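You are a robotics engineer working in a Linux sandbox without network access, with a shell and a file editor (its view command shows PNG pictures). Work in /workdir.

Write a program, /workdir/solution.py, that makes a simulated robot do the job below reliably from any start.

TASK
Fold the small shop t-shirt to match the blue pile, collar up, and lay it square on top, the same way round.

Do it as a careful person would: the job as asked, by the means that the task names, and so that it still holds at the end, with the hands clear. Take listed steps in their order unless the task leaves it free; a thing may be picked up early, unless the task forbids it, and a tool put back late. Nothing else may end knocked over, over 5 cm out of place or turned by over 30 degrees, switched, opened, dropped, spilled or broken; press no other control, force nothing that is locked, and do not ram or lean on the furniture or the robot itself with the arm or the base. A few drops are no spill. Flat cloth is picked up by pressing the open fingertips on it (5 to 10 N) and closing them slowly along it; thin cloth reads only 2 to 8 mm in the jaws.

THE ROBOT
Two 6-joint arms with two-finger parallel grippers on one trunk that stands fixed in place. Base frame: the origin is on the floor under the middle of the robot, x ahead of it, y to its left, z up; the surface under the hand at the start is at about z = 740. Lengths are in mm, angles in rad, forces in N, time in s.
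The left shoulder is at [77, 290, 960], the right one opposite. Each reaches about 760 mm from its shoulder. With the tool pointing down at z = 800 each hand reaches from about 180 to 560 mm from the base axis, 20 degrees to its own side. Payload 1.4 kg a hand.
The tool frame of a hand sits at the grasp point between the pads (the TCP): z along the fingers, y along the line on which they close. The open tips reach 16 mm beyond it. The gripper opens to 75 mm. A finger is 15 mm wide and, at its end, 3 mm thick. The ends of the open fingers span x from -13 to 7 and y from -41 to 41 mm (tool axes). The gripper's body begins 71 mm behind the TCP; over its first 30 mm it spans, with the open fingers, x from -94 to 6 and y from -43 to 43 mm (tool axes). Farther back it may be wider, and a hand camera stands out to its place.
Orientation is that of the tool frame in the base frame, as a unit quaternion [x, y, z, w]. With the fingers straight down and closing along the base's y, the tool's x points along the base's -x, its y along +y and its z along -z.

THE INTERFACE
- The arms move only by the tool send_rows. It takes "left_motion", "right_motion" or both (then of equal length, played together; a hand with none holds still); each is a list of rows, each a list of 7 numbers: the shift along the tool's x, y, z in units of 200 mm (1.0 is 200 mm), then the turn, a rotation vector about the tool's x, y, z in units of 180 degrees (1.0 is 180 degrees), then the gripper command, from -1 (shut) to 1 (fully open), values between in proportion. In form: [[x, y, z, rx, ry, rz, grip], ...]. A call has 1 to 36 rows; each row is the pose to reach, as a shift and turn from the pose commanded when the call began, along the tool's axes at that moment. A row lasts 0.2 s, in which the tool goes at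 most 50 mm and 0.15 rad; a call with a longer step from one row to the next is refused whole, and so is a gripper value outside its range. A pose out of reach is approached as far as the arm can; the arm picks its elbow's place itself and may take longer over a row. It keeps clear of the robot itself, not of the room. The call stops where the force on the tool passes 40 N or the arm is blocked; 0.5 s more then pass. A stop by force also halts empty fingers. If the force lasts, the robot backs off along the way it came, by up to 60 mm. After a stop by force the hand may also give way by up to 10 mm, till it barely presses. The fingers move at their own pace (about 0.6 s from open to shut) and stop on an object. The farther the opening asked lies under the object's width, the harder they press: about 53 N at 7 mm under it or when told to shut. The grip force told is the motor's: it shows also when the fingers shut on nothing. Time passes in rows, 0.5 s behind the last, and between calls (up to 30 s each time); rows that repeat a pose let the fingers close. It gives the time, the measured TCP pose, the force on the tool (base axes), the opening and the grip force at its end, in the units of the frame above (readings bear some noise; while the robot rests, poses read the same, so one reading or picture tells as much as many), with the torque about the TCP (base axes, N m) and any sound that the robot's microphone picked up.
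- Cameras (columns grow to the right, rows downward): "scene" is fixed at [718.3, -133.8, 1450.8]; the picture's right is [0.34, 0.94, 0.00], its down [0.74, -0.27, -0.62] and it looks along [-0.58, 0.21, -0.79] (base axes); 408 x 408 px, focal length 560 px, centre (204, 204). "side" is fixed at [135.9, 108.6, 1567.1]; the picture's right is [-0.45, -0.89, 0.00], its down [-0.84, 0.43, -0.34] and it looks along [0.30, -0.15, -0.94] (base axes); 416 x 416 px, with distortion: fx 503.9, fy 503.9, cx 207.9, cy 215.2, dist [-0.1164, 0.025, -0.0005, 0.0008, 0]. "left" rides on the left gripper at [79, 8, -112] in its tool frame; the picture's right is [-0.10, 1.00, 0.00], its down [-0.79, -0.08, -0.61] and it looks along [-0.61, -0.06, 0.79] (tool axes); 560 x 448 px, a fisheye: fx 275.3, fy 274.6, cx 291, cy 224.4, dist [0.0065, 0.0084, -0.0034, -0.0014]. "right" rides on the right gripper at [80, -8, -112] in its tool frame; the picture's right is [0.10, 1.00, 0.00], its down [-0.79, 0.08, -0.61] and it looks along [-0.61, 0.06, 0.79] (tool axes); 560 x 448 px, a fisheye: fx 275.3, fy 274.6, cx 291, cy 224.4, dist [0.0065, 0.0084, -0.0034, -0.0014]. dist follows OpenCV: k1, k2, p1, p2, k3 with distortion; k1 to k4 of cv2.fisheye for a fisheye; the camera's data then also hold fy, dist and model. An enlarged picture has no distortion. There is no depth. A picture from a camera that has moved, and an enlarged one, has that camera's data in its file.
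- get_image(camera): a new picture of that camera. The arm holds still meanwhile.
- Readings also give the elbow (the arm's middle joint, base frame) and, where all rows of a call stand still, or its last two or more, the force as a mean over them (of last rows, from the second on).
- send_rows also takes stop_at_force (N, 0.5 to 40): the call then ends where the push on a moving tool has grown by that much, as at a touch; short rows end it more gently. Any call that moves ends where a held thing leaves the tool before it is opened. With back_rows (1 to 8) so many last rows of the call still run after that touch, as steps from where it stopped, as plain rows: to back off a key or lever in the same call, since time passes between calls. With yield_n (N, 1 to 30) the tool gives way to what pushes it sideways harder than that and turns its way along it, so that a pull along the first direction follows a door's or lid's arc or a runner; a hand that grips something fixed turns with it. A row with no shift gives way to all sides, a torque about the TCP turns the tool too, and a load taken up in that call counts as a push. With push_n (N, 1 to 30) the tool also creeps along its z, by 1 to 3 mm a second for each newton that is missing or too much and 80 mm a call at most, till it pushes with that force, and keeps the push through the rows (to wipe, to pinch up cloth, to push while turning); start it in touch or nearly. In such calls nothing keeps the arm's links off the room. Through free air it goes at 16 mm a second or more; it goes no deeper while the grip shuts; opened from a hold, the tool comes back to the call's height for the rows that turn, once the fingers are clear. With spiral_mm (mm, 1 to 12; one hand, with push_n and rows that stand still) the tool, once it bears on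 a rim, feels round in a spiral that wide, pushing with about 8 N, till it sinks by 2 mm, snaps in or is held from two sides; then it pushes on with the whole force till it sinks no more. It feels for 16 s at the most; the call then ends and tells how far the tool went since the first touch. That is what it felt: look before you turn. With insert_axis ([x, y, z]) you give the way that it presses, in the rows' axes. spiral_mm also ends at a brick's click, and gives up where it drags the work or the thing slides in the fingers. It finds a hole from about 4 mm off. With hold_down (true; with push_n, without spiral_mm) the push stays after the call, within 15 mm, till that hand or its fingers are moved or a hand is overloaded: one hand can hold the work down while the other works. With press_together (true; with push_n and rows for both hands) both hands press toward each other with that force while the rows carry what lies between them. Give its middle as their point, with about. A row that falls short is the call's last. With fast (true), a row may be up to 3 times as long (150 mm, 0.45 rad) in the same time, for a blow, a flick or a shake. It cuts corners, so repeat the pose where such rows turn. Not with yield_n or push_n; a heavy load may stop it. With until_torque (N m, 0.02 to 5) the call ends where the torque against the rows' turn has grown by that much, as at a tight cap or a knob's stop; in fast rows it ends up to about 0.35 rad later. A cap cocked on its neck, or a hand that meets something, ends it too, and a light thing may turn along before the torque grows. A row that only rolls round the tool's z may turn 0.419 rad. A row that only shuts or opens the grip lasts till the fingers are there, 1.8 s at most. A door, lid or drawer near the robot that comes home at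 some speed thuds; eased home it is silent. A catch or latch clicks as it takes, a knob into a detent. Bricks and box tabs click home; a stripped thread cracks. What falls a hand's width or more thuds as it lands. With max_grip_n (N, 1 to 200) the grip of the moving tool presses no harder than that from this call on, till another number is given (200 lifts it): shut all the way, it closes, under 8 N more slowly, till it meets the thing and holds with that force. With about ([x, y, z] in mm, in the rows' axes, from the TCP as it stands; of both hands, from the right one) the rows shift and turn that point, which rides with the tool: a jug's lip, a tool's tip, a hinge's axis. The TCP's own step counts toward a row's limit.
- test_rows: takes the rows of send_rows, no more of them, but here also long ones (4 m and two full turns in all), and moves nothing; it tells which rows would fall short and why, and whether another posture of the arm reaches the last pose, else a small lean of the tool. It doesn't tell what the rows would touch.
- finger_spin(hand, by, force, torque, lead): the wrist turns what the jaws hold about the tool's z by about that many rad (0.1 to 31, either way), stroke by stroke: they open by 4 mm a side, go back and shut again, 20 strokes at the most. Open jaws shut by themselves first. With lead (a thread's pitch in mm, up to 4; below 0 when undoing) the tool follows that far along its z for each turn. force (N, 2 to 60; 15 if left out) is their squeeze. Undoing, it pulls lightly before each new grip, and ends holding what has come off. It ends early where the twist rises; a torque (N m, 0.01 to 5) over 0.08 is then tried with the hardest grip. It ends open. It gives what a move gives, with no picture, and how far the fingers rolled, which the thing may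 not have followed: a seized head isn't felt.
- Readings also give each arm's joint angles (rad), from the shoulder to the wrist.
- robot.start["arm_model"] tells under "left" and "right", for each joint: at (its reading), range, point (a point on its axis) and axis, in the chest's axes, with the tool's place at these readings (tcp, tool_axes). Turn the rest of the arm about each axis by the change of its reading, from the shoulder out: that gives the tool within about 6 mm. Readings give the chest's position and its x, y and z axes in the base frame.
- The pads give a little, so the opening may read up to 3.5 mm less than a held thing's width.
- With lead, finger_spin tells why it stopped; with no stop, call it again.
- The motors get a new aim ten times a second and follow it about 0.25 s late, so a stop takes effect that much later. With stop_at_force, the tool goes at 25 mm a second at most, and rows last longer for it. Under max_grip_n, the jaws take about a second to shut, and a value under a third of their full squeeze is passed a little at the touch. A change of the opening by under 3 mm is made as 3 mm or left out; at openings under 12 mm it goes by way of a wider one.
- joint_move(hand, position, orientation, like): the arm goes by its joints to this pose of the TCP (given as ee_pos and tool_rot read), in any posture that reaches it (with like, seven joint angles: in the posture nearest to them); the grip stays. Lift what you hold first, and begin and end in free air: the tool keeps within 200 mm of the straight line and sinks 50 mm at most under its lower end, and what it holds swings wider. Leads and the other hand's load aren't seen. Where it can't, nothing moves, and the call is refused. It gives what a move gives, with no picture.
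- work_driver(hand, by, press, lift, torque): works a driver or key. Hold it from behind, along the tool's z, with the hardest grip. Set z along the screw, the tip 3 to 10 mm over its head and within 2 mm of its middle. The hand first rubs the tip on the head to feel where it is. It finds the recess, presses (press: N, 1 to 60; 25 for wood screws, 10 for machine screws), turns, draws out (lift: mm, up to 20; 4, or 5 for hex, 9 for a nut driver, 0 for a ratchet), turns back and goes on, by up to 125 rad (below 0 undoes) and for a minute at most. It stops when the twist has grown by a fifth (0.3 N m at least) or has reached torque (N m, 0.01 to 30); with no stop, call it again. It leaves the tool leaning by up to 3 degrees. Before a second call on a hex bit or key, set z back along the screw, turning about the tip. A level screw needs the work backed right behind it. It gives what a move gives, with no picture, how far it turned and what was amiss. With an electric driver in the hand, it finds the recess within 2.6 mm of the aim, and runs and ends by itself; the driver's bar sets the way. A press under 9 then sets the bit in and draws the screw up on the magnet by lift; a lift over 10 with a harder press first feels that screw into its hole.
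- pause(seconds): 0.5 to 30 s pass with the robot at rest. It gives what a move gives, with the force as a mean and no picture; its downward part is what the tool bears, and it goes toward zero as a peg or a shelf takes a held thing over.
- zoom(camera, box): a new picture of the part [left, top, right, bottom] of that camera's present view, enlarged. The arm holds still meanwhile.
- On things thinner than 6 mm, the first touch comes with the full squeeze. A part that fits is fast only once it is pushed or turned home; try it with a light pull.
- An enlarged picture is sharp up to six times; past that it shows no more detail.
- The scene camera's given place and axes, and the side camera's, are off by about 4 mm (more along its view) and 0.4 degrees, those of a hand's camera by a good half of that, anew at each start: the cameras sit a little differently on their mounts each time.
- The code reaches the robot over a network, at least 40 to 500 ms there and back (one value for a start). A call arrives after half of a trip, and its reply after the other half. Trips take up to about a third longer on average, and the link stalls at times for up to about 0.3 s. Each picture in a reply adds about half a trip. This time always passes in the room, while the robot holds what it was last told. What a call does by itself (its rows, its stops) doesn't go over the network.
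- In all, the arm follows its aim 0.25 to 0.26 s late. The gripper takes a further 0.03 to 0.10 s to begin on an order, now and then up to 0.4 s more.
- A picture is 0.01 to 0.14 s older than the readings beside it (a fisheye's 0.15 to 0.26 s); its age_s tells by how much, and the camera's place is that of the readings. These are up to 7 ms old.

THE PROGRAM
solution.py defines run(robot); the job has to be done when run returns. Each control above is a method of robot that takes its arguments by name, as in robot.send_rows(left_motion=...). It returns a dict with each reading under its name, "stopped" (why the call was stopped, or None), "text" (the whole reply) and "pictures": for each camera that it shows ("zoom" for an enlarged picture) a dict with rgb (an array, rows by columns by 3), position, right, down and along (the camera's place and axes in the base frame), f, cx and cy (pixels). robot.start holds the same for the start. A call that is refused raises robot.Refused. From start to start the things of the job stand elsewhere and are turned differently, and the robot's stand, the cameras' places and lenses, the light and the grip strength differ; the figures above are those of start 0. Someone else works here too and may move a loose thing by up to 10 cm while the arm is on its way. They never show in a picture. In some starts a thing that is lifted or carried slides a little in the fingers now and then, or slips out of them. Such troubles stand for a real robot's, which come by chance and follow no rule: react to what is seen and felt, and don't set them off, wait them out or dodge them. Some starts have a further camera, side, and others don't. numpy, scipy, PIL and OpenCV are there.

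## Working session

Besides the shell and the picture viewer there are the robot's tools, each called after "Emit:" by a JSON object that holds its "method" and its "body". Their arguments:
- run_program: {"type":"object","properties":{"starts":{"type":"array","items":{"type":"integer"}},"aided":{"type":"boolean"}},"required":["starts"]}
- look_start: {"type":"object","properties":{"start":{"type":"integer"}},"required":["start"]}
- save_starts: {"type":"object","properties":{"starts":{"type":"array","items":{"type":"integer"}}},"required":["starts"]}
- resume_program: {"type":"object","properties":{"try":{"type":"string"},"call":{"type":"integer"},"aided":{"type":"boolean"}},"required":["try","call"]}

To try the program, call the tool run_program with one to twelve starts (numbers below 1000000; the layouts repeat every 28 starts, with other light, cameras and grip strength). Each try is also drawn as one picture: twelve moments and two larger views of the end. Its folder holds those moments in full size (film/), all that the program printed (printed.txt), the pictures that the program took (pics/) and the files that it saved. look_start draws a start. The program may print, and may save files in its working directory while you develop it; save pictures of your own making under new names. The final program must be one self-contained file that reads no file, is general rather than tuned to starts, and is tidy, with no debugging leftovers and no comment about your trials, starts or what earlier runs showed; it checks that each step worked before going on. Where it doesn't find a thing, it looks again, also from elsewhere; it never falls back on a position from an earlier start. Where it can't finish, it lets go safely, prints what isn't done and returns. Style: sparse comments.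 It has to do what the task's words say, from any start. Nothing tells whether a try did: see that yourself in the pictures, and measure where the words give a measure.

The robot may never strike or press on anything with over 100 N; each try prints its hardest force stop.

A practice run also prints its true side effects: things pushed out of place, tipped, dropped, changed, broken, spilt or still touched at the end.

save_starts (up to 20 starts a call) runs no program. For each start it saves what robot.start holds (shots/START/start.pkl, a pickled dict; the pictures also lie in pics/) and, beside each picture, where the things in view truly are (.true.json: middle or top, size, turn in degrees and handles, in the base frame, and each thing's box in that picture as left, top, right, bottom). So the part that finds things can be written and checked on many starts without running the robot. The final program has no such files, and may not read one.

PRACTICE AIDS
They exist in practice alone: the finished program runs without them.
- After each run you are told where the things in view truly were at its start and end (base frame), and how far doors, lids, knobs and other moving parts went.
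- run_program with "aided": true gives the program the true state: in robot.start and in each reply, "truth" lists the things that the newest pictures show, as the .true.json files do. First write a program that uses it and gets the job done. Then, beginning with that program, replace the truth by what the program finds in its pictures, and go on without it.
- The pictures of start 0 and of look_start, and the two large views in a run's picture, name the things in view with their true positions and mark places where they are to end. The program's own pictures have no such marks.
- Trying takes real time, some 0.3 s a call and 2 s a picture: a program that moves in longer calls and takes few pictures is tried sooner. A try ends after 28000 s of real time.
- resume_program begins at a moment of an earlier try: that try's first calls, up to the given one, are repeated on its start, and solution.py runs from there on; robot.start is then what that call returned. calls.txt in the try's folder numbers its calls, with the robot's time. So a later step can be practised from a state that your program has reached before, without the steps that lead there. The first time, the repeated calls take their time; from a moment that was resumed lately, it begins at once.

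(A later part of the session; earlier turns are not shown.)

```bash
cd /workdir && cat src/a_base.py src/b_view.py
```

```text
"""Fold a t-shirt that lies face down and lay it square on the pile of folded ones."""
from contextlib import suppress
from functools import partial

import cv2
import numpy as np
from scipy.spatial.transform import Rotation

HANDS = ("left", "right")
SIDE = {"left": 1, "right": -1}
TABLE = 740.0
CLOTH = TABLE + 2
UP = np.array([0.0, 0.0, 1.0])
TIP = np.array([-2.0, 0.0, 16.0])
JOINTS = [0, 1, 3, 4, 5, 6]
STRAIGHTEST_ELBOW = 0.7
EMPTY = 0.4  # shut fingers that read less hold nothing


class Failed(Exception):
    """The job cannot go on."""


class Missed(Failed):
    """A step went amiss and may be tried again."""


def turn(vector):
    return cv2.Rodrigues(np.asarray(vector, float))[0]


def turn_between(a, b):
    return Rotation.from_matrix(b @ a.T).as_rotvec()


def skew(v):
    return np.array([[0, -v[2], v[1]], [v[2], 0, -v[0]], [-v[1], v[0], 0]])


def unit(v):
    return np.asarray(v, float) / (np.linalg.norm(v) + 1e-12)


def heading(v):
    return np.degrees(np.arctan2(v[1], v[0]))


def wrap(angle, period=360):
    return (angle + period / 2) % period - period / 2


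def spin(angle):
    c, s = np.cos(np.radians(angle)), np.sin(np.radians(angle))
    return np.array([[c, -s], [s, c]])


def toward(angle):
    return np.append(spin(angle)[:, 0], 0)


def at_height(p, z):
    return np.array([p[0], p[1], z], float)


def attitude(yaw, tilt=0.0, roll=0.0, lean=0.0):
    """Fingers down, tilted toward the heading yaw and leaning to its left; unrolled, they close across it."""
    R = Rotation.from_euler("ZYZ", [yaw, -tilt, roll], degrees=True).as_matrix() @ np.diag([-1.0, 1, -1])
    return R @ turn([-np.radians(lean), 0, 0])


def sideways(hand, yaw, inward, lean=0.0):
    """Fingers closing along the heading yaw and leaning that way, tilted toward the other hand's side."""
    return attitude(yaw - 90 * SIDE[hand], inward, lean=lean * SIDE[hand])


def blend(a, b, t):
    return turn(turn_between(a, b) * t) @ a


class Frame:
    """A place on the table: u runs toward the collar, v to the left of it."""

    def __init__(self, origin, angle):
        self.origin, self.angle = np.array(origin[:2], float), float(angle)

    def __call__(self, u, v, z=CLOTH):
        return at_height(self.origin + spin(self.angle) @ [u, v], z)

    def place(self, points):
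        return self.origin + points @ spin(self.angle).T

    def local(self, points):
        return (np.asarray(points)[..., :2] - self.origin) @ spin(self.angle)


class Arm:
    """Kinematics, and a linear model of how the true hand differs from the one that is read."""

    # joint offsets, tool mount, sag of the pitch joints, base mount
    PRIOR = np.array([0.008, 0.012, 0.025, 0.05, 0.035, 0.05] + [0.03] * 3 + [3] * 3 + [0.02] * 3 + [0.005] * 3 + [5] * 3)

    def __init__(self, name, start):
        model = start["arm_model"][name]
        chest, axes = np.array(start["chest position"]), np.array(start["chest axes"]).T
        self.at = np.array(model["at"])[JOINTS]
        self.low, self.high = np.array(model["range"])[JOINTS].T + [[0.06], [-0.06]]
        self.low[2] = STRAIGHTEST_ELBOW
        self.points = chest + np.array(model["point"])[JOINTS] @ axes.T
        self.axes = np.array([unit(axes @ model["axis"][j]) for j in JOINTS])
        self.tcp = chest + axes @ model["tcp"]
        self.tool = Rotation.from_matrix(axes @ np.array(model["tool_axes"]).T).as_matrix()
        self.base = self.points[0][:2]
        self.error = np.zeros(len(self.PRIOR))

    def forward(self, q):
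        """The TCP and its attitude as read, their Jacobian, and a point on each joint's axis."""
        R, t, points, axes = np.eye(3), np.zeros(3), [], []
        for point, axis, angle in zip(self.points, self.axes, q - self.at):
            points.append(R @ point + t)
            axes.append(R @ axis)
            step = turn(axis * angle)
            t, R = t + R @ (point - step @ point), R @ step
        P, points, axes = R @ self.tcp + t, np.array(points), np.array(axes)
        return P, R @ self.tool, np.vstack([axes.T, np.cross(axes, P - points).T]), points

    def basis(self, P, R, J, points):
        """The turn and shift at the TCP that each error term causes."""
        outward = unit(at_height(points[3] - points[0], 0))
        masses = [(points[2], 0.8), (points[3], 0.7), ((P + points[4]) / 2, 1.0)]
        load = [sum(m * (p - points[k + 1]) @ outward for p, m in masses[k:]) / 1000 for k in range(3)]
        tool, mount = np.zeros((6, 6)), np.eye(6)
        tool[:3, :3] = tool[3:, 3:] = R
        mount[3:, :3] = -skew(P - points[0])
        return np.hstack([J, tool, J[:, 1:4] * load, mount])

    def tip(self, q):
        """The true place and attitude of the fingertips, and their Jacobian."""
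        P, R, J, points = self.forward(q)
        twist = self.basis(P, R, J, points) @ self.error
        R = turn(twist[:3]) @ R
        return P + twist[3:] + R @ TIP, R, np.vstack([J[:3], J[3:] - skew(R @ TIP) @ J[:3]])

    def solve(self, tip, R, q=None):
        """Joint angles that bring the fingertips to tip, in the attitude R or the nearest to it."""
        if q is None:
            q = np.array([np.radians(self.bearing(tip)) * self.axes[0][2], 0.6, 1.7, 0.6, np.pi / 2, 0])
        weight = np.array([15.0] * 3 + [1] * 3)
        for _ in range(40):
            p, r, J = self.tip(q)
            miss, J = np.r_[turn_between(r, R), tip - p] * weight, J * weight[:, None]
            for _ in range(3):
                step = np.linalg.solve(J.T @ J + 10 * np.eye(6), J.T @ miss)
                blocked = (q <= self.low) & (step < 0) | (q >= self.high) & (step > 0)
                if not blocked.any():
                    break
                J[:, blocked] = 0
            q = np.clip(q + step * 0.4 / max(0.4, np.abs(step).max()), self.low, self.high)
            if np.abs(step).max() < 2e-3:
                break
        return q

    def strain(self, tip, R):
        """How far a pose lies out of reach, in degrees plus millimetres."""
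        p, r, _ = self.tip(self.solve(tip, R))
        return np.linalg.norm(p - tip) + np.degrees(np.linalg.norm(turn_between(r, R)))

    def stance(self, tip, yaw):
        """The most upright attitude that reaches the tip; close to the trunk it tilts back, to keep the camera off it."""
        beyond = tip + 15 * toward(self.bearing(tip)) + 15 * UP
        tilts = range(-15 if tip[0] < 330 else 0, 42, 3)
        return attitude(yaw, next((t for t in tilts if self.strain(beyond, attitude(yaw, t)) < 1.5), 42))

    def easy(self, tip, yaw, lean=0.0):
        """The tip, and an attitude that is tilted only when it is very near or far."""
        return tip, attitude(yaw, np.interp(self.distance(tip), (170, 260, 480, 600), (-18, 2, 2, 18)), lean=lean)

    def bearing(self, p):
        return heading(p[:2] - self.base)

    def distance(self, p):
        return np.linalg.norm(p[:2] - self.base)


class View:
    """A picture, its camera's pose, and which of its pixels show cloth or table."""

    def __init__(self, picture, arm=None, q=None, extra=np.zeros(6)):
        self.picture, self.arm = picture, arm
        self.given = np.array(picture["position"], float), np.c_[picture["right"], picture["down"], picture["along"]]
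        self.pivot, self.basis = self.given[0], None
        if arm:
            self.pivot, self.basis = arm.forward(q)[0], arm.basis(*arm.forward(q))
        self.extra = extra
        self.update()
        rgb = cv2.GaussianBlur(picture["rgb"].astype(np.float32), (0, 0), 0.8)
        self.blueness = (rgb[..., 2] - rgb[..., 0]) / (rgb.sum(2) + 15)
        self.blue = cv2.morphologyEx(np.uint8(self.blueness > 0.11), cv2.MORPH_OPEN, np.ones((3, 3), np.uint8))
        self.wood = np.uint8(self.blueness < -0.12)
        self.border = self.edges()
        red = rgb[..., 0] / (np.median(rgb[..., 0][self.blue > 0]) + 1 if self.blue.any() else 255)
        self.pale = np.uint8((red > 2) & (self.wood == 0))

    def update(self):
        twist = self.extra + (self.basis @ self.arm.error if self.arm else 0)
        R = turn(twist[:3])
        self.position, self.axes = self.pivot + twist[3:] + R @ (self.given[0] - self.pivot), R @ self.given[1]

    def project(self, points):
        c = self.picture
        x, y, z = np.moveaxis((np.asarray(points, float) - self.position) @ self.axes, -1, 0)
        k = c.get("dist")
        if c.get("model") == "fisheye":
            r = np.hypot(x, y) + 1e-9
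            t = np.arctan2(r, z)
            gain = t * np.polyval([*k[3::-1], 1], t * t) / r
            a, b, seen = x * gain, y * gain, t < 1.05
        else:
            a, b = x / np.maximum(z, 1e-3), y / np.maximum(z, 1e-3)
            r2 = a * a + b * b
            seen = (z > 0) & (r2 < 1.2)
            if k is not None:
                gain = np.polyval([k[4], k[1], k[0], 1], r2)
                a, b = (a * gain + 2 * k[2] * a * b + k[3] * (r2 + 2 * a * a),
                        b * gain + 2 * k[3] * a * b + k[2] * (r2 + 2 * b * b))
        return np.where(seen, c["cx"] + c["f"] * a, -99), np.where(seen, c["cy"] + c.get("fy", c["f"]) * b, -99)

    def rays(self, pixels):
        c = self.picture
        p = (pixels - [c["cx"], c["cy"]]) / [c["f"], c.get("fy", c["f"])]
        k = c.get("dist")
        if c.get("model") == "fisheye":
            t = r = np.linalg.norm(p, axis=1) + 1e-9
            for _ in range(5):
                t = r / np.polyval([*k[3::-1], 1], t * t)
            return np.c_[p * (np.sin(t) / r)[:, None], np.cos(t)]
        if k is not None and len(p):
            p = cv2.undistortPoints(p[:, None], np.eye(3), np.array(k, float))[:, 0]
        d = np.c_[p, np.ones(len(p))]
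        return d / np.linalg.norm(d, axis=1)[:, None]

    def on_plane(self, rays, z):
        d = rays @ self.axes.T
        return self.position + d * ((z - self.position[2]) / np.minimum(d[:, 2], -0.05))[:, None]

    def sample(self, image, points):
        u, v = self.project(points)
        return cv2.remap(image, np.float32(u - 0.5), np.float32(v - 0.5), cv2.INTER_LINEAR)

    def edges(self):
        """Rays to the border between cloth and table, and to points just outside it."""
        s, kernel = self.blueness, np.ones((7, 7), np.uint8)
        near = (cv2.dilate(self.blue, kernel) & cv2.dilate(self.wood, kernel)).astype(bool)
        slope = np.dstack(np.gradient(cv2.GaussianBlur(s, (0, 0), 1.5))[::-1])
        pixels, outward = [], []
        for dx, dy in ((1, 0), (0, 1)):
            a, b = s[:-1, :-1], s[dy:s.shape[0] - 1 + dy, dx:s.shape[1] - 1 + dx]
            y, x = np.nonzero((a * b < 0) & near[:-1, :-1])
            pixels.append(np.c_[x, y] + 0.5 + np.outer(a[y, x] / (a[y, x] - b[y, x]), [dx, dy]))
            outward.append(-slope[y, x])
        pixels, outward = np.vstack(pixels)[::2], np.vstack(outward)[::2]
        outward /= np.linalg.norm(outward, axis=1)[:, None] + 1e-9
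        return self.rays(pixels), self.rays(pixels + outward[:, ::-1] * [1, -1])

    def ground_edges(self, z):
        """Border points on the plane z, their outward normals, the slope of the sight along these, and a pixel's size."""
        rays, along = self.border
        points = self.on_plane(rays, z)
        tangent = (self.on_plane(along, z) - points)[:, :2]
        normals = tangent[:, ::-1] * [1, -1] / (np.linalg.norm(tangent, axis=1)[:, None] + 1e-9)
        sight = points - self.position
        slope = -(sight[:, :2] * normals).sum(1) / sight[:, 2]
        return points, normals, slope, np.linalg.norm(sight, axis=1) / self.picture["f"] * np.hypot(1, slope)


class Map:
    """The plane z from above, as the votes of several views: above 0 cloth, below 0 table."""

    LOW, HIGH = np.array([60.0, -900.0]), np.array([960.0, 900.0])

    def __init__(self, views, z, cell, ignore=None):
        self.cell = cell
        x, y = np.meshgrid(*[np.arange(a, b, cell) for a, b in zip(self.LOW, self.HIGH)], indexing="ij")
        self.points = np.dstack([x, y, np.full(x.shape, z)])
        self.votes, total = np.zeros(x.shape), np.zeros(x.shape)
        for view in views:
            sight = self.points - view.position
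            weight = sight[..., 2] ** 2 / (sight ** 2).sum(2) ** 2 * view.picture["f"] ** 2
            vote = view.sample(np.float32(view.blue) - view.wood, self.points)
            self.votes += weight * vote
            total += weight * np.abs(vote)
        self.votes /= total + 1e-3
        if ignore is not None:
            self.votes[self.inside(ignore)] = 0

    def inside(self, polygon):
        return filled((polygon - self.LOW) / self.cell, self.votes.shape) > 0

    def agreement(self, polygon, spot, radius):
        """How well the votes along the polygon's border, near the spot, bear it out, from -1 to 1."""
        inside = self.inside(polygon)
        band = cv2.morphologyEx(np.uint8(inside), cv2.MORPH_GRADIENT, np.ones((int(35 / self.cell) * 2 + 1,) * 2, np.uint8))
        votes = (self.votes * (2 * inside - 1))[(band > 0) & (np.linalg.norm(self.points[..., :2] - spot[:2], axis=2) < radius)]
        return votes.sum() / (np.abs(votes).sum() + 20)

    def search(self, polygon, angles):
        """The frame in which the polygon matches the cloth best, and how well, from -1 to 1."""
        middle = (polygon.min(0) + polygon.max(0)) / 2
        half = int((np.linalg.norm(polygon - middle, axis=1).max() + 40) / self.cell)
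        best = None, -1
        for angle in angles:
            shape = filled((polygon - middle) @ spin(angle).T / self.cell + half, (2 * half + 1,) * 2)
            kernel = np.float32(2 * shape) - cv2.dilate(shape, np.ones((int(40 / self.cell) * 2 + 1,) * 2, np.uint8))
            score = cv2.filter2D(self.votes, -1, kernel / np.abs(kernel).sum(), borderType=cv2.BORDER_CONSTANT)
            i = np.unravel_index(score.argmax(), score.shape)
            if score[i] > best[1]:
                best = Frame(Frame(self.points[i], angle)(*-middle), angle), score[i]
        return best


class Edges:
    """The border of cloth in several views, taken as a roll of this radius that lies at height z."""

    def __init__(self, views, z=CLOTH, radius=0.0, least_slope=-2.5, spot=np.zeros(2), within=np.inf):
        points, normals, slope, blur = (np.concatenate(part) for part in zip(*(v.ground_edges(z + radius) for v in views)))
        keep = (slope > least_slope) & (slope < 2.5) & (blur < 8) & (np.linalg.norm(points[:, :2] - spot[:2], axis=1) < within)
        self.points = (points[:, :2] - normals * (radius * (np.hypot(1, slope) - 1))[:, None])[keep]
        self.normals, self.blur = normals[keep], np.hypot(blur, radius * slope)[keep]

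    def fit(self, shape, frame, spread, size=(), size_spread=(), gates=(14, 10, 7, 5, 3, 3)):
        """Refine the frame and the size parameters of the polygon shape(*size)."""
        def polygon(x):
            return Frame(x[:2], x[2]).place(shape(*x[3:]))
        start, prior = np.r_[frame.origin, frame.angle, size], np.r_[spread, spread, spread / 2, size_spread]
        x = start
        for gate in gates:
            k, t, distance, facing = nearest_sides(self.points, self.normals, polygon(x))
            scale = np.hypot(gate, self.blur)
            weight = (distance < 4 * scale) / (1 + (distance / scale) ** 2) / (5 * scale) ** 2
            misses = np.array([((self.points - p[k] - t[:, None] * (np.roll(p, -1, 0) - p)[k]) * facing).sum(1)
                               for p in map(polygon, np.vstack([x, x + 0.1 * np.eye(len(x))]))])
            J = (misses[1:] - misses[0]) / 0.1
            x = x - np.linalg.solve(J * weight @ J.T + np.diag(prior ** -2.0), J * weight @ misses[0] + (x - start) / prior ** 2)
        return Frame(x[:2], x[2]), x[3:]

    def reach(self, frame, span, near, far):
        """How far along u the border that faces that way lies, between near and far, for v within span."""
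        u, v = frame.local(self.points).T
        keep = (self.normals @ spin(frame.angle)[:, 0] > 0.5) & (u > near) & (u < far) & (v > min(span)) & (v < max(span))
        if keep.sum() < 5:
            return None
        order = np.argsort(u[keep])
        weight = np.cumsum(self.blur[keep][order] ** -2.0)
        return u[keep][order][np.searchsorted(weight, weight[-1] / 2)]


class Shirt:
    """The outline of the flat shirt, from the hem's corner round to the middle of the neck."""

    TYPICAL = np.array([(0, 182), (294, 183), (279, 219), (383, 283), (452, 168), (490, 70), (503, 56), (490, 35), (485, 0)], float)

    def __init__(self, frame):
        self.frame, self.half = frame, self.TYPICAL.copy()

    def outline(self):
        return joined(self.half, self.half)


def print_place(views, frame, z):
    """Where the print lies on a folded shirt, in its frame; None if there is none to be seen."""
    grid = np.dstack(np.meshgrid(np.arange(-92, 93, 4.0), np.arange(-92, 93, 4.0)))
    points = np.dstack([frame.place(grid), np.full(grid.shape[:2], z)])
    pale, blue = (sum(v.sample(np.float32(getattr(v, kind)), points) for v in views) for kind in ("pale", "blue"))
    marked = pale > 0.4 * np.maximum(pale + blue, 1)
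    return grid[marked].mean(0) if marked.sum() > 15 else None


def joined(left, right):
    return np.vstack([left, right[-2::-1] * [1, -1]])


def rectangle(length, width):
    return np.array([(-1, 1), (1, 1), (1, -1), (-1, -1)]) * [length / 2, width / 2]


def filled(polygon, shape):
    return cv2.fillPoly(np.zeros(shape, np.uint8), [np.int32(polygon[:, ::-1].round())], 1)


def nearest_sides(points, normals, polygon):
    """For each point the nearest side that faces its way: index, fraction along, distance, normal."""
    sides = np.roll(polygon, -1, 0) - polygon
    facing = sides[:, ::-1] * [-1, 1] / np.linalg.norm(sides, axis=1)[:, None]
    offset = points[:, None] - polygon
    t = np.clip((offset * sides).sum(2) / (sides ** 2).sum(1), 0, 1)
    distance = np.linalg.norm(offset - t[..., None] * sides, axis=2) + 1e3 * (normals @ facing.T < 0.6)
    k = distance.argmin(1)
    rows = np.arange(len(k))
    return k, t[rows, k], distance[rows, k], facing[k]


def calibrate(shirt, views, arms):
    """Fit the shirt's place and shape and the errors of arms and cameras to the outlines seen."""
    n, m = len(shirt.half), len(Arm.PRIOR)
    first_view = 5 + 2 * n + 2 * m
    free = np.full((n, 2), 4.0)
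    free[0, 0] = free[-1, 1] = 0.01
    prior = np.r_[500, 500, 1, 0.05, 0.05, free.ravel(), Arm.PRIOR, Arm.PRIOR,
                  np.concatenate([[0.005] * 3 + [1.5] * 3 if v.arm else [0.005] * 3 + [3] * 3 for v in views])]
    x, guess = np.zeros(len(prior)), shirt.frame
    vertex = np.r_[np.arange(n), np.arange(n - 2, -1, -1)]
    mirror = np.c_[np.ones(2 * n - 1), np.where(np.arange(2 * n - 1) < n, 1, -1)]
    slots = {arm: slice(5 + 2 * n + i * m, 5 + 2 * n + (i + 1) * m) for i, arm in enumerate(arms.values())}
    for gate in (40, 30, 20, 12, 8, 5, 3, 2, 2, 2, None):
        shirt.frame = Frame(guess.origin + x[:2], guess.angle + np.degrees(x[2]))
        shirt.half = Shirt.TYPICAL * (1 + x[3:5]) + x[5:5 + 2 * n].reshape(n, 2)
        for arm, slot in slots.items():
            arm.error = x[slot].copy()
        for i, view in enumerate(views):
            view.extra = x[first_view + 6 * i:first_view + 6 * i + 6].copy()
            view.update()
        if gate is None:
            return shirt
        H, g = np.diag(prior ** -2.0), -x / prior ** 2
        polygon, R = shirt.outline(), spin(shirt.frame.angle)
        for i, view in enumerate(views):
            points, normals, _, blur = view.ground_edges(CLOTH)
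            local = shirt.frame.local(points)
            k, t, distance, facing = nearest_sides(local, normals @ R, polygon)
            miss = ((local - polygon[k]) * facing).sum(1)
            J = np.zeros((len(k), len(x)))
            normal = facing @ R.T
            J[:, :2], J[:, 2] = -normal, local[:, 1] * facing[:, 0] - local[:, 0] * facing[:, 1]
            for end, share in ((k, 1 - t), ((k + 1) % len(polygon), t)):
                pull = -facing * mirror[end] * share[:, None]
                J[:, 3:5] += pull * Shirt.TYPICAL[vertex[end]]
                for axis in (0, 1):
                    J[np.arange(len(k)), 5 + 2 * vertex[end] + axis] += pull[:, axis]
            sight = points - view.position
            push = np.c_[normal, -(sight[:, :2] * normal).sum(1) / sight[:, 2]]
            twist = np.c_[np.cross(points - view.pivot, push), push]
            J[:, first_view + 6 * i:first_view + 6 * i + 6] = twist
            if view.arm:
                J[:, slots[view.arm]] = twist @ view.basis
            scale = np.hypot(gate, blur)
            weight = (distance < 4 * scale) / (1 + (distance / scale) ** 2) / (5 * scale) ** 2
            H, g = H + J.T @ (J * weight[:, None]), g - J.T @ (weight * miss)
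        x = x + np.linalg.solve(H, g)
```

```bash
cd /workdir && cat src/c_hands.py src/z_run.py
```

```text
class Hands:
    """Moves both hands; a waypoint is the true place of the fingertips, their attitude and the opening."""

    def __init__(self, robot):
        self.robot, self.state = robot, robot.start
        self.arms = {h: Arm(h, robot.start) for h in HANDS}
        self.command = {h: self.joints(h) for h in HANDS}
        self.goal = dict(self.command)
        self.opening = {h: self.width(h) for h in HANDS}

    def joints(self, hand):
        return np.array(self.state[hand + "_joint angles"])[JOINTS]

    def tip(self, hand):
        return self.arms[hand].tip(self.joints(hand))[:2]

    def aim(self, hand):
        return self.arms[hand].tip(self.goal[hand])[:2]

    def width(self, hand):
        return self.state[hand + "_width"]

    def push(self, hand):
        return self.state[hand + "_contact_force"][2]

    def give(self, hand):
        """How far the command lies under the fingertips."""
        return self.tip(hand)[0][2] - self.arms[hand].tip(self.command[hand])[0][2]

    def view(self, camera, extra=np.zeros(6)):
        picture = self.robot.get_image(camera=camera)["pictures"][camera]
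        return View(picture, self.arms[camera], self.joints(camera)) if camera in HANDS else View(picture, extra=extra)

    def row(self, hand, start, end):
        """The shift and turn, in the tool's axes, between two sets of joint angles."""
        (P, R), (p, r) = (self.arms[hand].forward(q[:6])[:2] for q in (start, end))
        return R.T @ (p - P), R.T @ turn_between(R, r)

    def spaced(self, rows):
        """The rows as vectors, with more put in where a step would be too long."""
        out = {h: [np.append(self.command[h], self.opening[h])] for h in rows}
        for ends in zip(*rows.values()):
            steps = [self.row(h, out[h][-1], q) for h, (q, _) in zip(rows, ends)]
            excess = max(max(np.linalg.norm(shift) / 44, np.linalg.norm(swing) / 0.13) for shift, swing in steps)
            for hand, end in zip(rows, ends):
                out[hand].extend(np.linspace(out[hand][-1], np.append(*end), int(excess) + 2)[1:])
        return {h: r[1:] for h, r in out.items()}

    def send(self, rows):
        """Play rows of (joint angles, opening) for one hand or both."""
        rows = self.spaced(rows)
        for first in range(0, len(next(iter(rows.values()))), 36):
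            motions = {}
            for hand, steps in rows.items():
                part = steps[first:first + 36]
                moves = [(*self.row(hand, self.command[hand], step), step[6]) for step in part]
                motions[hand + "_motion"] = [np.r_[shift / 200, swing / np.pi, np.clip(w / 37.5 - 1, -1, 1)].tolist()
                                             for shift, swing, w in moves]
            self.state = self.robot.send_rows(**motions)
            cut = self.state["stopped"] or "out of reach" in self.state["text"] and "a pose was out of reach"
            for hand, steps in rows.items():
                last = steps[first:first + 36][-1]
                self.command[hand], self.opening[hand] = last[:6], last[6]
                if cut:
                    self.command[hand] = self.goal[hand] = self.joints(hand)
            if cut:
                raise Missed(cut)

    def reset(self, hand):
        """In free air, make the robot's command again the one that is kept here."""
        P, R = self.arms[hand].forward(self.command[hand])[:2]
        self.state = self.robot.joint_move(hand=hand, position=P.tolist(), orientation=Rotation.from_matrix(R).as_quat().tolist(),
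                                           like=np.insert(self.command[hand], 2, 0).tolist())

    def follow(self, paths, speed=200, rest=0):
        """Each hand passes its waypoints on straight lines, in step with the other."""
        rows = {h: [(self.command[h], self.opening[h])] for h in paths}
        for points in zip(*paths.values()):
            legs = {h: self.leg(self.arms[h], rows[h][-1], *point) for h, point in zip(paths, points)}
            count = int(max(max(length / (0.2 * speed), swing / 0.1) for _, length, swing in legs.values())) + 1
            for hand, (at, _, _) in legs.items():
                rows[hand] += [at(t) for t in np.arange(1, count + 1) / count]
        self.goal.update({h: r[-1][0] for h, r in rows.items()})
        self.send({h: r[1:] + r[-1:] * rest for h, r in rows.items()})

    @staticmethod
    def leg(arm, start, tip, R, opening=None):
        (q0, w0), q1 = start, arm.solve(np.array(tip, float), R)
        a, b, w1 = arm.tip(q0)[0], arm.tip(q1)[0], w0 if opening is None else opening

        def at(t):
            q = q0 + (q1 - q0) * t
            return arm.solve(a + (b - a) * t, arm.tip(q)[1], q), w0 + (w1 - w0) * t
        return at, np.linalg.norm(b - a), np.abs(q1 - q0)[3:].max()

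    def go(self, goals, speed=200, rest=0):
        self.follow({h: [g] for h, g in goals.items()}, speed, rest)

    def creep(self, hand, tip, R):
        """A short move that allows for how far the joints now trail their command."""
        self.goal[hand] = self.arms[hand].solve(tip, R)
        step = self.goal[hand] - self.joints(hand)
        self.send({hand: [(self.command[hand] + step * t, self.opening[hand]) for t in (0.25, 0.5, 0.75, 1)]})

    def settle(self, hands):
        """Make up for the joints' friction."""
        off = [h for h in hands if np.linalg.norm(self.aim(h)[0] - self.tip(h)[0]) > 2.5]
        if off:
            self.send({h: [(self.command[h] + np.clip(self.goal[h] - self.joints(h), -0.03, 0.03), self.opening[h])] for h in off})

    def shifted(self, hand, shift, swing=np.zeros(3)):
        """The present command, with the fingertips moved by shift and turned by swing."""
        arm = self.arms[hand]
        p, R, _ = arm.tip(self.command[hand])
        return arm.solve(p + shift, turn(swing) @ R, self.command[hand])

    def press(self, hands, force, first=14, deepest=22):
        """Sink in steps till each hand bears on what lies under it, by its force or by how far the arm has given way."""
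        step = dict.fromkeys(hands, first)
        for _ in range(9):
            self.send({h: [(self.shifted(h, -UP * d * t), self.opening[h]) for t in (0.5, 1)] for h, d in step.items()})
            step = {h: np.clip(1.5 * (force - self.push(h)), 4, 9) for h in hands
                    if self.give(h) < (deepest if self.push(h) < force - 0.7 else 9)}
            if not step:
                return
        raise Missed("the fingers did not come to rest on the cloth")

    def close(self, hands, drift=np.zeros(3), least=EMPTY):
        """Shut the fingers slowly, and check that each hand then holds something."""
        shares = np.minimum(np.arange(1, 9) / 6, 1)
        try:
            self.send({h: [(self.shifted(h, drift * t), self.opening[h] * (1 - t)) for t in shares] for h in hands})
        except Missed as stop:
            if "left the tool" not in str(stop):  # cloth that is still being gathered can read as lost
                raise
            self.send({h: [(self.shifted(h, -5 * UP), 0)] * 3 for h in hands})
        self.check_hold(hands, least)

    def check_hold(self, hands, least=EMPTY):
        if any(self.width(h) < least for h in hands):
            raise Missed("the fingers have no hold of the cloth")

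    def slide(self, paths, force):
        """Lead hands that press on the cloth through their waypoints, keeping up their push, and lift them."""
        for points in zip(*[path + path[-1:] for path in paths.values()]):
            rows = {}
            for hand, (p, R) in zip(paths, points):
                miss = at_height(p - self.tip(hand)[0], 0)
                lift = np.clip(max(1.3 * (self.push(hand) - force), self.give(hand) - 26), -5, 5)
                step = unit(miss) * min(np.linalg.norm(miss), 60) + UP * lift
                swing = turn_between(self.arms[hand].tip(self.command[hand])[1], R)
                rows[hand] = [(self.shifted(hand, step * t, swing * t), self.opening[hand]) for t in (0.25, 0.5, 0.75, 1)]
            self.send(rows)
        ends = {h: self.tip(h) for h in paths}
        self.follow({h: [(p - self.give(h) * UP, R), (at_height(p, 850), R)] for h, (p, R) in ends.items()})

    def skim(self, hand, direction, length):
        """Advance a fingertip that rests on the table, easing off where it digs in."""
        start = self.tip(hand)[0]
        for _ in range(10):
            left = length - (self.tip(hand)[0] - start) @ direction
            if left < 2.5:
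                return
            lift = np.clip(min(self.push(hand) - 3, self.give(hand) - 2), -2, 7)
            step = direction * min(left, 7) * (self.push(hand) < 14) + UP * lift
            self.send({hand: [(self.shifted(hand, step * t), self.opening[hand]) for t in (0.5, 1)]})
        raise Missed("the finger does not slide under the cloth")

    def rise(self, z):
        low = [h for h in HANDS if self.aim(h)[0][2] < z - 5]
        if low:
            self.go({h: (at_height(self.aim(h)[0], z), self.aim(h)[1]) for h in low})


def run(robot):
    job = Job(robot)
    for name, step, recover in job.steps():
        try:
            job.attempt(step, recover)
        except Failed as reason:
            print(f"Not done: could not {name}: {reason}.")
            with suppress(Missed, robot.Refused):
                job.clear()
            return
    print("The shirt lies folded on the pile.")
```

```bash
cd /workdir && cat src/d_job.py
```

```text
# Half the shirt's outline with the hem's corner folded in, and with the whole side folded in.
TUCKED = np.array([(0, 98), (277, 152), (257, 186), (350, 265), (440, 164), (490, 70), (503, 56), (490, 35), (485, 0)], float)
STRIP = np.array([(0, 100), (250, 105), (470, 105), (490, 70), (503, 56), (490, 35), (485, 0)], float)
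FOLDED = (226, 204)
WITH_COLLAR = (244, 215)
PILE_TOP = TABLE + 41
# In the shirt's frame: where it is pinched, and where that spot is laid.
CORNER = (25, 168), (25, 42)
SLEEVE = (347, 249), (378, -41)
SHOULDER, LANDING, INSET = 459, 52, 22
# In the folded shirt's frame: the point that trails right behind the grip when it is towed, and where its middle is aimed.
DRAG = np.array([-9.0, 18.0])
AIM = (9, -4)
# Towing: the way still to go, the fingertips' height and their lean.
CLIMB = np.array([(0, 800, 5), (12, 826, 8), (45, 833, 10), (85, 838, 12), (130, 858, 12),
                  (180, 880, 15), (215, 872, 18), (250, 865, 22), (330, 800, 30)], float)


def strip(left, right):
    """The outline of the shirt with both sides folded in, to these distances from its middle."""
    sides = (STRIP[:, 1] > 90)[:, None] * [0, 1]
    return joined(STRIP + sides * (left - 105), STRIP + sides * (right - 105))


def abreast(frame, apart, *points):
    """Paths of both hands, side by side, through points of (u, height over the table, lean[, opening])."""
    return {h: [(frame(u, apart * SIDE[h], TABLE + z), sideways(h, frame.angle, 30, lean), *opening)
                for u, z, lean, *opening in points] for h in HANDS}


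class Job:
    """The steps of the job; self.shirt is the frame at the hem's middle, self.packet that of the folded shirt."""

    def __init__(self, robot):
        self.hands = Hands(robot)
        self.arms = self.hands.arms
        self.mounts = {camera: np.zeros(6) for camera in robot.start["pictures"] if camera not in HANDS}
        self.halves = self.shirt = self.packet = self.size = self.pile = self.mark = self.nearest = self.hem = None
        self.tried = 0

    def outline(self):
        return joined(self.halves["left"], self.halves["right"])

    def glance(self, *hands):
        return [self.hands.view(h) for h in hands] + [self.hands.view(*mount) for mount in self.mounts.items()]

    def lookout(self, hand, centre, side=None, height=935):
        arm = self.arms[hand]
        p = at_height(centre, 0) + 150 * toward(90 * SIDE[hand] if side is None else side)
        p = at_height(arm.base, height) + toward(arm.bearing(p)) * np.clip(arm.distance(p), 260, 440)
        yaw = arm.bearing(p) + np.clip(wrap(heading(centre[:2] - p[:2]) - arm.bearing(p)), -105, 105)
        return p, attitude(yaw), 75

    def look(self, centre):
        self.hands.rise(850)
        self.hands.go({h: self.lookout(h, centre) for h in HANDS}, rest=1)
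        return self.glance(*HANDS)

    def rest(self, hand):
        return np.array([320, 430 * SIDE[hand], 930]), attitude(-30 * SIDE[hand]), 75

    def alone(self, hand, goal, rest=0):
        """Move one hand to its goal and the other out of its way."""
        self.hands.rise(830)
        self.hands.go({h: goal if h == hand else self.rest(h) for h in HANDS}, rest=rest)

    def search(self, outline, guess, turns=24):
        """Look for the cloth near its last place, then round it: its rough frame, and the views."""
        centre, views = guess(*(outline.min(0) + outline.max(0)) / 2), []
        for shift in ((0, 0, 0), (-80, 150, 0), (80, -150, 0)):
            views += self.look(centre + shift)
            chart = Map(views, CLOTH, 6, self.pile.place(rectangle(290, 270)))
            frame, score = chart.search(outline, guess.angle + np.arange(-turns, turns + 1, 4))
            if score > 0.4:
                return frame, views
        raise Failed("the shirt is not to be seen")

    def find_shirt(self):
        frame, views = self.search(self.outline(), self.shirt)
        self.shirt = Edges(views, radius=2).fit(self.outline, frame, 20)[0]
        return views

    def find_packet(self):
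        frame, views = self.search(rectangle(*FOLDED), self.packet, 40)
        self.packet, self.size = Edges(views, radius=7, least_slope=-1).fit(rectangle, frame, 20, FOLDED, (20, 20))

    def refit(self, views, shape, frame, spot, within, radius=0, size=()):
        """The frame, and the size parameters of the outline shape(*size), as these views show them round the spot."""
        at = Frame(frame(*spot), frame.angle)
        edges = Edges(views, radius=radius, spot=at.origin, within=within)
        at, size = edges.fit(lambda *s: shape(*s) - spot, at, 20, size, [15] * len(size))
        frame = Frame(at(-spot[0], -spot[1]), at.angle)
        if Map(views, CLOTH + radius, 5).agreement(frame.place(shape(*size)), at.origin, within) < 0.5:
            raise Missed("the shirt is not where it was")
        return frame, size

    def survey(self):
        """Find the shirt and the pile, and calibrate arms and cameras on the shirt's outline."""
        H = self.hands
        views = [H.view(h) for h in HANDS]
        for p, yaw, tilt, roll in (((480, 150, 900), -20, 15, 20), ((400, 300, 950), 90, 0, 0),
                                   ((420, 250, 955), -5, 10, -70), ((300, 400, 930), 20, 0, -60)):
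            p = np.array(p) + self.tried * np.array([0, 40, 10])
            H.go({h: (p * [1, SIDE[h], 1], attitude(yaw * SIDE[h], tilt, roll * SIDE[h]), 20) for h in HANDS}, rest=1)
            views += [H.view(h) for h in HANDS]
        fixed = {camera: H.view(camera) for camera in self.mounts}
        views += fixed.values()
        frame, score = Map(views, CLOTH, 10).search(Shirt(None).outline(), range(-180, 180, 5))
        if score < 0.4:
            raise Missed("no flat shirt is to be seen")
        shirt = calibrate(Shirt(frame), views, self.arms)
        self.mounts = {camera: view.extra for camera, view in fixed.items()}
        self.shirt, self.halves = shirt.frame, dict.fromkeys(HANDS, shirt.half)
        covered = self.shirt.place(self.outline())
        self.pile, score = Map(views, PILE_TOP - 6, 8, covered).search(rectangle(*WITH_COLLAR), range(-90, 90, 6))
        if score < 0.25:
            raise Missed("no pile is to be seen")
        self.nearest = covered[:, 0].min() - 20

    def push_along(self, spots, shift, yaw):
        """Press on the cloth with open fingers, at a spot for each hand, and slide it."""
        H = self.hands

        def pose(hand, t, z):
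            p = spots[hand] + shift * t
            return at_height(p, z), self.arms[hand].stance(p, yaw)
        H.rise(830)
        H.go({h: (*pose(h, 0, 850), 50) if h in spots else self.rest(h) for h in HANDS})
        H.go({h: pose(h, 0, CLOTH + 18) for h in spots})
        H.press(spots, 5)
        shares = np.linspace(0, 1, int(np.linalg.norm(shift) / 45) + 2)[1:]
        H.slide({h: [pose(h, t, CLOTH) for t in shares] for h in spots}, 5)

    def centre(self):
        """Bring the shirt to where both arms reach across it."""
        S, outline = self.shirt, self.outline()
        rim = S.place(np.concatenate([np.linspace(a, b, 8) for a, b in zip(outline, np.roll(outline, 1, 0))]))

        def farthest(shift):
            return max(self.arms[h].distance(S(350, -30 * SIDE[h]) + shift) for h in HANDS)

        def gap(shift):
            return np.linalg.norm(np.maximum(np.abs(self.pile.local(rim + shift[:2])) - [122, 112], 0), axis=1).min()
        if farthest(np.zeros(3)) < 645:
            return
        room = max(rim[:, 0].min() - self.nearest, 0)
        shifts = [np.array([-dx, dy, 0.0]) for dx in (0, room / 2, room) for dy in range(-160, 161, 10)]
        shift = min((s for s in shifts if gap(s) >= min(25, gap(np.zeros(3)))),
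                    key=lambda s: max(farthest(s), 600) + 0.15 * np.linalg.norm(s))
        if np.linalg.norm(shift) < 25:
            return
        lead, other = HANDS if shift[1] > 0 else HANDS[::-1]
        across = 55 * SIDE[lead] + 220 * np.sin(np.radians(S.angle)) * (S.angle * SIDE[lead] < 0)
        self.push_along({lead: S(345, 170 * SIDE[lead]), other: S(125, across)}, shift, -15 * SIDE[lead])
        self.shirt = Frame(S.origin + shift[:2], S.angle)
        self.find_shirt()

    def pinch(self, goals, force):
        H = self.hands
        H.go({h: (at_height(p - 4 * toward(self.arms[h].bearing(p)), TABLE + 20), R) for h, (p, R) in goals.items()})
        H.settle(goals)
        H.press(goals, force)
        H.close(goals)

    def carry(self, paths, speed=120, rest=0):
        self.hands.follow(paths, speed, rest)
        self.hands.check_hold(paths)

    def flip(self, hand, spot, target, apex, swing=0):
        """Pinch the flat shirt at the spot and lay that over onto the target."""
        H, arm, S = self.hands, self.arms[hand], self.shirt
        spot, target = (np.array(p) * [1, SIDE[hand]] for p in (spot, target))
        Ra = arm.stance(S(*spot), S.angle)
        self.alone(hand, (S(*spot, 850), Ra, 36))
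        H.go({hand: (S(*spot, TABLE + 45), Ra)}, rest=1)
        a, b = self.refit([H.view(hand)], self.outline, S, spot, 120)[0](*spot), S(*target)
        if np.linalg.norm(a - S(*spot)) > 35:
            raise Missed("the shirt is not where it was")
        Rb = arm.stance(b, S.angle - swing * SIDE[hand])
        self.pinch({hand: (a, Ra)}, 7)
        clearance = np.clip((arm.distance(b) - 665) / 2, 0, 30)  # far out the hand lies so flat that its body nears the table
        self.carry({hand: [(at_height(a + (b - a) * (1 - np.cos(np.pi * t)) / 2, TABLE + 6 + clearance * t + apex * abs(np.sin(np.pi * t)) ** 1.3),
                            blend(Ra, Rb, t)) for t in np.arange(1, 9) / 8]})
        p = H.aim(hand)[0]
        away = p + 25 * unit(b - a) + 8 * UP
        H.follow({hand: [(p, Rb, 40), (p + 8 * UP, Rb), (away, Rb), (at_height(away, 835), Rb)]}, 120)

    def confirm(self, hand, shape, along):
        """Check that the shirt's side, this far from the hem, now has the shape."""
        former, self.halves[hand] = self.halves[hand], shape
        chart = Map(self.find_shirt(), CLOTH + 2, 5)
        if chart.agreement(self.shirt.place(self.outline()), self.shirt(along, 105 * SIDE[hand]), 90) < 0.4:
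            self.halves[hand] = former
            raise Missed("the fold did not stay")

    def fold_corner(self, hand):
        self.flip(hand, *CORNER, 45)
        self.confirm(hand, TUCKED, 40)

    def fold_sleeve(self, hand):
        self.flip(hand, *SLEEVE, 110, 25)
        self.confirm(hand, STRIP, 350)

    def draw_near(self):
        """Slide the upper half toward the robot till both hands reach the shoulders from above."""
        self.hem = self.shirt.origin
        for _ in range(3):
            S = self.shirt

            def farthest(shift):
                return max(self.arms[h].distance(S(446, 84 * SIDE[h]) + shift) for h in HANDS)
            if farthest(np.zeros(3)) < 530:
                return
            shifts = [-length * toward(S.angle) for length in range(30, 260, 10)]
            shift = min(shifts, key=lambda s: max(farthest(s), 512) + 0.2 * np.linalg.norm(s))
            spot = S(max(225, 290 - S.origin[0] - shift[0]), 0)
            self.push_along({"right": spot}, shift, self.arms["right"].bearing(spot + shift / 2))
            self.shirt = Frame(S.origin + shift[:2], S.angle)
            self.find_shoulders()
        raise Failed("the shoulders stay out of reach")

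    def find_shoulders(self):
        self.shirt = self.refit(self.look(self.shirt(400, 0)), strip, self.shirt, (420, 0), 170, 2, (105, 105))[0]

    def fold_down(self):
        """Lift the shoulders and lay them over onto the hem."""
        H, S = self.hands, self.shirt
        H.rise(850)
        H.follow({h: [(S(430, 160 * SIDE[h], 880), sideways(h, S.angle, 30, 10), 64),
                      (S(455, 82 * SIDE[h], 800), sideways(h, S.angle, 35))] for h in HANDS}, rest=1)
        S, widths = self.refit([H.view(h) for h in HANDS], strip, S, (446, 0), 160, 2, (105, 105))
        self.pinch({h: (S(SHOULDER, (width - INSET) * SIDE[h]), sideways(h, S.angle, 35)) for h, width in zip(HANDS, widths)}, 8)
        apart, ahead = widths.mean() - INSET + 2, heading(S(446, 0)[:2] - self.hem)
        F = Frame(self.hem + toward(ahead)[:2] * max(0, 262 + 1.8 * abs(ahead) - self.hem[0]), ahead)
        u = F.local(S(SHOULDER, 0))[0]
        try:
            self.carry(abreast(F, apart, (u + 5, 60, 15), (max(u + 20, (u + 320) / 2), 150, 25), (332, 228, 35), (328, 203, 30)), rest=1)
            F = self.find_hem(F)
            self.carry(abreast(F, apart, (262, 208, 20), (207, 198, 10), (157, 150, 5)), rest=1)
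            F = self.find_hem(F)
            F = Frame(F(0, -6), F.angle)  # towing will shift the top layer the other way
            self.carry(abreast(F, apart, (LANDING + 62, 90, 0), (LANDING + 18, 43, 0), (LANDING, 18, 0)), rest=1)
        except Missed:
            H.follow(abreast(S, apart, (SHOULDER - 40, 140, 15), (SHOULDER, 15, 0)), 120)
            raise
        self.packet = Frame(F(116, 0), F.angle + 180)
        self.let_go(F, apart)

    def find_hem(self, guess):
        return self.refit(self.glance(*HANDS), strip, guess, (0, 0), 170, 2, (105, 105))[0]

    def let_go(self, F, apart):
        """Draw the fingers out of the shoulders, feel that they are empty, and stroke the collar flat."""
        H = self.hands
        for _ in range(3):
            H.follow(abreast(F, apart, (LANDING, 18, 0, 30)), rest=2)
            H.follow(abreast(F, apart + 32, (LANDING, 85, 0)), 100, rest=3)
            H.follow(abreast(F, apart + 32, (LANDING, 85, 0, 0)), rest=2)
            if max(map(H.width, HANDS)) < EMPTY:
                break
            H.follow(abreast(F, apart, (LANDING, 18, 0)), 100)
        else:
            raise Failed("the cloth clings to the fingers")
        H.follow(abreast(F, apart + 5, (115, 80, 10), (115, 46, 10)), 120)
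        H.settle(HANDS)
        H.follow(abreast(F, apart + 8, (20, 46, 10), (-12, 49, -3), (-12, 110, -10)), 120)

    def pile_views(self):
        views = []
        for side in np.array([110, 180, -90]) - 25 * self.tried:
            self.alone("right", self.lookout("right", self.pile(0, 0), side, 930), rest=1)
            views.append(self.hands.view("right"))
        return views

    def find_pile(self):
        """The pile's frame; its print lies toward the fold, away from the collar."""
        views = self.pile_views()
        chart = Map(views, PILE_TOP - 6, 6, self.packet.place(rectangle(290, 270)))
        frame, score = chart.search(rectangle(*WITH_COLLAR), range(-90, 90, 4))
        edges = Edges(views, PILE_TOP - 15, 6, 0.2)
        frame = edges.fit(rectangle, frame, 30, FOLDED, (3, 3))[0]
        mark = print_place(views, frame, PILE_TOP - 2)
        if score < 0.3 or mark is None:
            raise Missed("the pile is not to be seen")
        frame = Frame(frame.origin, frame.angle + 90 * round(wrap(heading(-mark)) / 90))
        self.pile = edges.fit(rectangle, frame, 30, FOLDED, (3, 3))[0]
        self.mark = print_place(views, self.pile, PILE_TOP - 2)

    def tow(self, start, grip):
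        """The frames that the packet passes when towed by the grip from start onto the pile, and the cost of that way."""
        P, t, trail = Frame(self.pile(*AIM), self.pile.angle), np.linspace(0, 1, 21), unit(DRAG - grip)
        axle = grip + 132 * trail
        span = np.linalg.norm(P(*axle) - start(*axle))
        knots = np.array([start(*axle), start(*axle - 0.3 * span * trail), P(*axle + 0.35 * span * trail), P(*axle)])[:, :2]
        axles = np.c_[(1 - t) ** 3, 3 * t * (1 - t) ** 2, 3 * t * t * (1 - t), t ** 3] @ knots
        angles = wrap(heading((np.c_[(1 - t) ** 2, 2 * t * (1 - t), t * t] @ np.diff(knots, axis=0)).T) + 180 - heading(trail))
        way = [Frame(Frame(p, angle)(*-axle), angle) for p, angle in zip(axles, angles)]
        bend = np.abs(np.diff(angles)) / np.linalg.norm(np.diff(axles, axis=0), axis=1)
        near = [F.place(rectangle(*self.size))[:, 0].min() for F in way]
        over = min(self.nearest, near[-1] - 15) - min(near)
        far = max(self.arms["right"].distance(F(*grip)) for F in way) - 540
        return way, (np.max(bend * (1 + t[1:])) / 0.3) ** 2 + (max(over, 0) / 15) ** 2 + (max(far, 0) / 15) ** 2

    def towing_spot(self, start):
        """The cost of towing the packet from start, and where along its side it is then best taken."""
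        return min((self.tow(start, np.array([u, -68]))[1] + ((u + 20) / 60) ** 2, u) for u in range(-55, 21, 15))

    def turn_round(self):
        """Press on the packet with both hands and turn it, stroke by stroke, till it is set to be towed to the pile."""
        H = self.hands
        self.find_packet()
        if np.abs(self.size - FOLDED).max() > 45:
            raise Failed("the folded shirt has the wrong size")
        y = max(self.pile.origin[1] + 430, -60)
        stages = [Frame((x, y), angle) for x in (400, 430, 460, 490) for angle in range(-24, 19, 6)]
        stage = min(stages, key=lambda F: self.towing_spot(F)[0] + ((F.origin[0] - 420) / 120) ** 2)
        for _ in range(7):
            K = self.packet
            missing = wrap(stage.angle - K.angle)
            if abs(missing) < 14 and K.origin[0] > 360:
                return
            strokes = np.ceil(abs(missing) / 64)
            by = missing / strokes + np.clip(missing / 4, -8, 8)
            shift = stage(0, 0) - K(0, 0)
            shift = unit(shift) * min(np.linalg.norm(shift), 45)
            radius = min((self.size / 2 - 32) / np.abs(toward(90 - by / 2 - K.angle)[:2]).clip(0.01))

            def pose(hand, t, z):
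                a = 90 + by * (t - 0.5)
                p = K(0, 0) + shift * t + SIDE[hand] * (radius + 5 * min(1, 3 * t)) * toward(a)
                return at_height(p, z), attitude(a - 90, (p[0] - 385) / 10, lean=-15 * SIDE[hand])
            H.follow({h: [(*pose(h, 0, 850), 0), pose(h, 0, TABLE + 28)] for h in HANDS})
            H.settle(HANDS)
            H.press(HANDS, 6)
            H.slide({h: [pose(h, t, CLOTH) for t in np.arange(1, 6) / 5] for h in HANDS}, 6)
            self.packet = Frame(K(0, 0) + shift, K.angle + missing / strokes)
            self.find_packet()
        raise Failed("the folded shirt does not turn")

    def scoop(self, hand):
        """Slip one finger under the packet's right side and shut the other on it; where it is then held, in its frame."""
        H, spot = self.hands, self.towing_spot(self.packet)[1]

        def before(z):
            R = attitude(self.packet.angle + 4, lean=33)
            return self.packet(spot, -self.size[1] / 2 - 10, TABLE + z) + 25.5 * R[:, 1], R, 48

        def far_side():
            return Edges(self.glance("left"), radius=7).reach(Frame(K.origin, K.angle + 90), (-80, 80), 60, 170)
        self.alone(hand, before(110))
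        H.go({hand: before(50)}, rest=1)
        self.packet, self.size = self.refit([H.view(hand)], rectangle, self.packet, (-30, -100), 170, 7, self.size)
        K = self.packet
        lay = far_side()
        H.go({hand: before(12)})
        H.settle([hand])
        H.press([hand], 3, 10, 14)
        H.skim(hand, toward(K.angle + 90), 22)
        H.close([hand], -9 * UP, least=5.2)
        pushed = far_side()
        return K.local(H.tip(hand)[0]) - [0, 0 if None in (lay, pushed) else pushed - lay]

    def stack(self):
        """Take the packet by its side and draw it up onto the pile."""
        H, hand = self.hands, "right"
        grip = self.scoop(hand)
        P, way = self.pile, self.tow(self.packet, grip)[0]
        places = np.array([F(*grip) for F in way])
        left = np.r_[np.cumsum(np.linalg.norm(np.diff(places, axis=0), axis=1)[::-1])[::-1], 0]

        def pose(back):
            z, lean = (np.interp(back, CLIMB[:, 0], column) for column in CLIMB.T[1:])
            x, y, angle = (np.interp(-back, -left, column) for column in (*places.T[:2], [F.angle for F in way]))
            return self.arms[hand].easy(np.array([x, y, z]), angle, lean)
        self.carry({hand: [pose(back) for back in (*np.arange(left[0] - 15, 270, -50), 250)]}, rest=1)
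        for back in CLIMB[-3::-1, 0]:
            H.creep(hand, *pose(back))
        H.settle([hand])
        H.check_hold([hand])
        away = H.tip(hand)[0] + 50 * toward(P.angle - 90)
        H.send({hand: [(H.command[hand], 30)] * 2})
        H.follow({hand: [self.arms[hand].easy(away, P.angle), (*self.arms[hand].easy(away + 90 * UP, P.angle), 50)]}, 100)

    def check_pile(self):
        """The heap must be no wider than the pile was, and the print on top must lie over the pile's."""
        views = self.pile_views()
        edges = Edges(views, PILE_TOP, 12, 0.2)
        for quarter in range(4):
            half = WITH_COLLAR[quarter % 2] / 2
            border = edges.reach(Frame(self.pile.origin, self.pile.angle + 90 * quarter), (-80, 80), half - 30, half + 150)
            if border is not None and border > half + 25:
                raise Missed("the shirt does not lie square on the pile")
        mark = print_place(views, self.pile, PILE_TOP + 25)
        if mark is None or np.linalg.norm(mark - self.mark) > 35:
            raise Missed("the shirt's print does not lie over the pile's")

    def clear(self):
        """Set down what is held, let go and lift both hands."""
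        H = self.hands
        for hand in HANDS:
            p, R = H.aim(hand)
            if H.opening[hand] == 0 and H.width(hand) > EMPTY and p[2] > PILE_TOP + 25:
                H.go({hand: (at_height(p, PILE_TOP + 25), R)}, 100)
        H.send({h: [(H.command[h], max(H.opening[h], 40))] * 3 for h in HANDS})
        H.rise(880)
        for hand in HANDS:
            H.reset(hand)

    def steps(self):
        """Each step's name, the step, and how to get its bearings again after a miss."""
        sides = [(f"fold the {hand} {part} in", partial(step, hand), self.find_shirt)
                 for hand in HANDS[::-1] for part, step in (("side", self.fold_corner), ("sleeve", self.fold_sleeve))]
        return [("find the shirt and the pile", self.survey, None),
                ("bring the shirt into reach", self.centre, self.find_shirt),
                *sides,
                ("draw the shoulders near", self.draw_near, self.find_shirt),
                ("fold the shirt in half", self.fold_down, self.find_shoulders),
                ("find the pile's collar", self.find_pile, None),
                ("turn the shirt round", self.turn_round, None),
                ("find the pile again", self.find_pile, None),
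                ("lay the shirt on the pile", self.stack, self.find_packet),
                ("see that it lies square", self.check_pile, None)]

    def attempt(self, step, recover):
        for self.tried in range(3):
            try:
                if self.tried:
                    self.clear()
                    if recover:
                        recover()
                return step()
            except (Missed, self.hands.robot.Refused) as miss:
                reason = miss
        raise Failed(reason)
```

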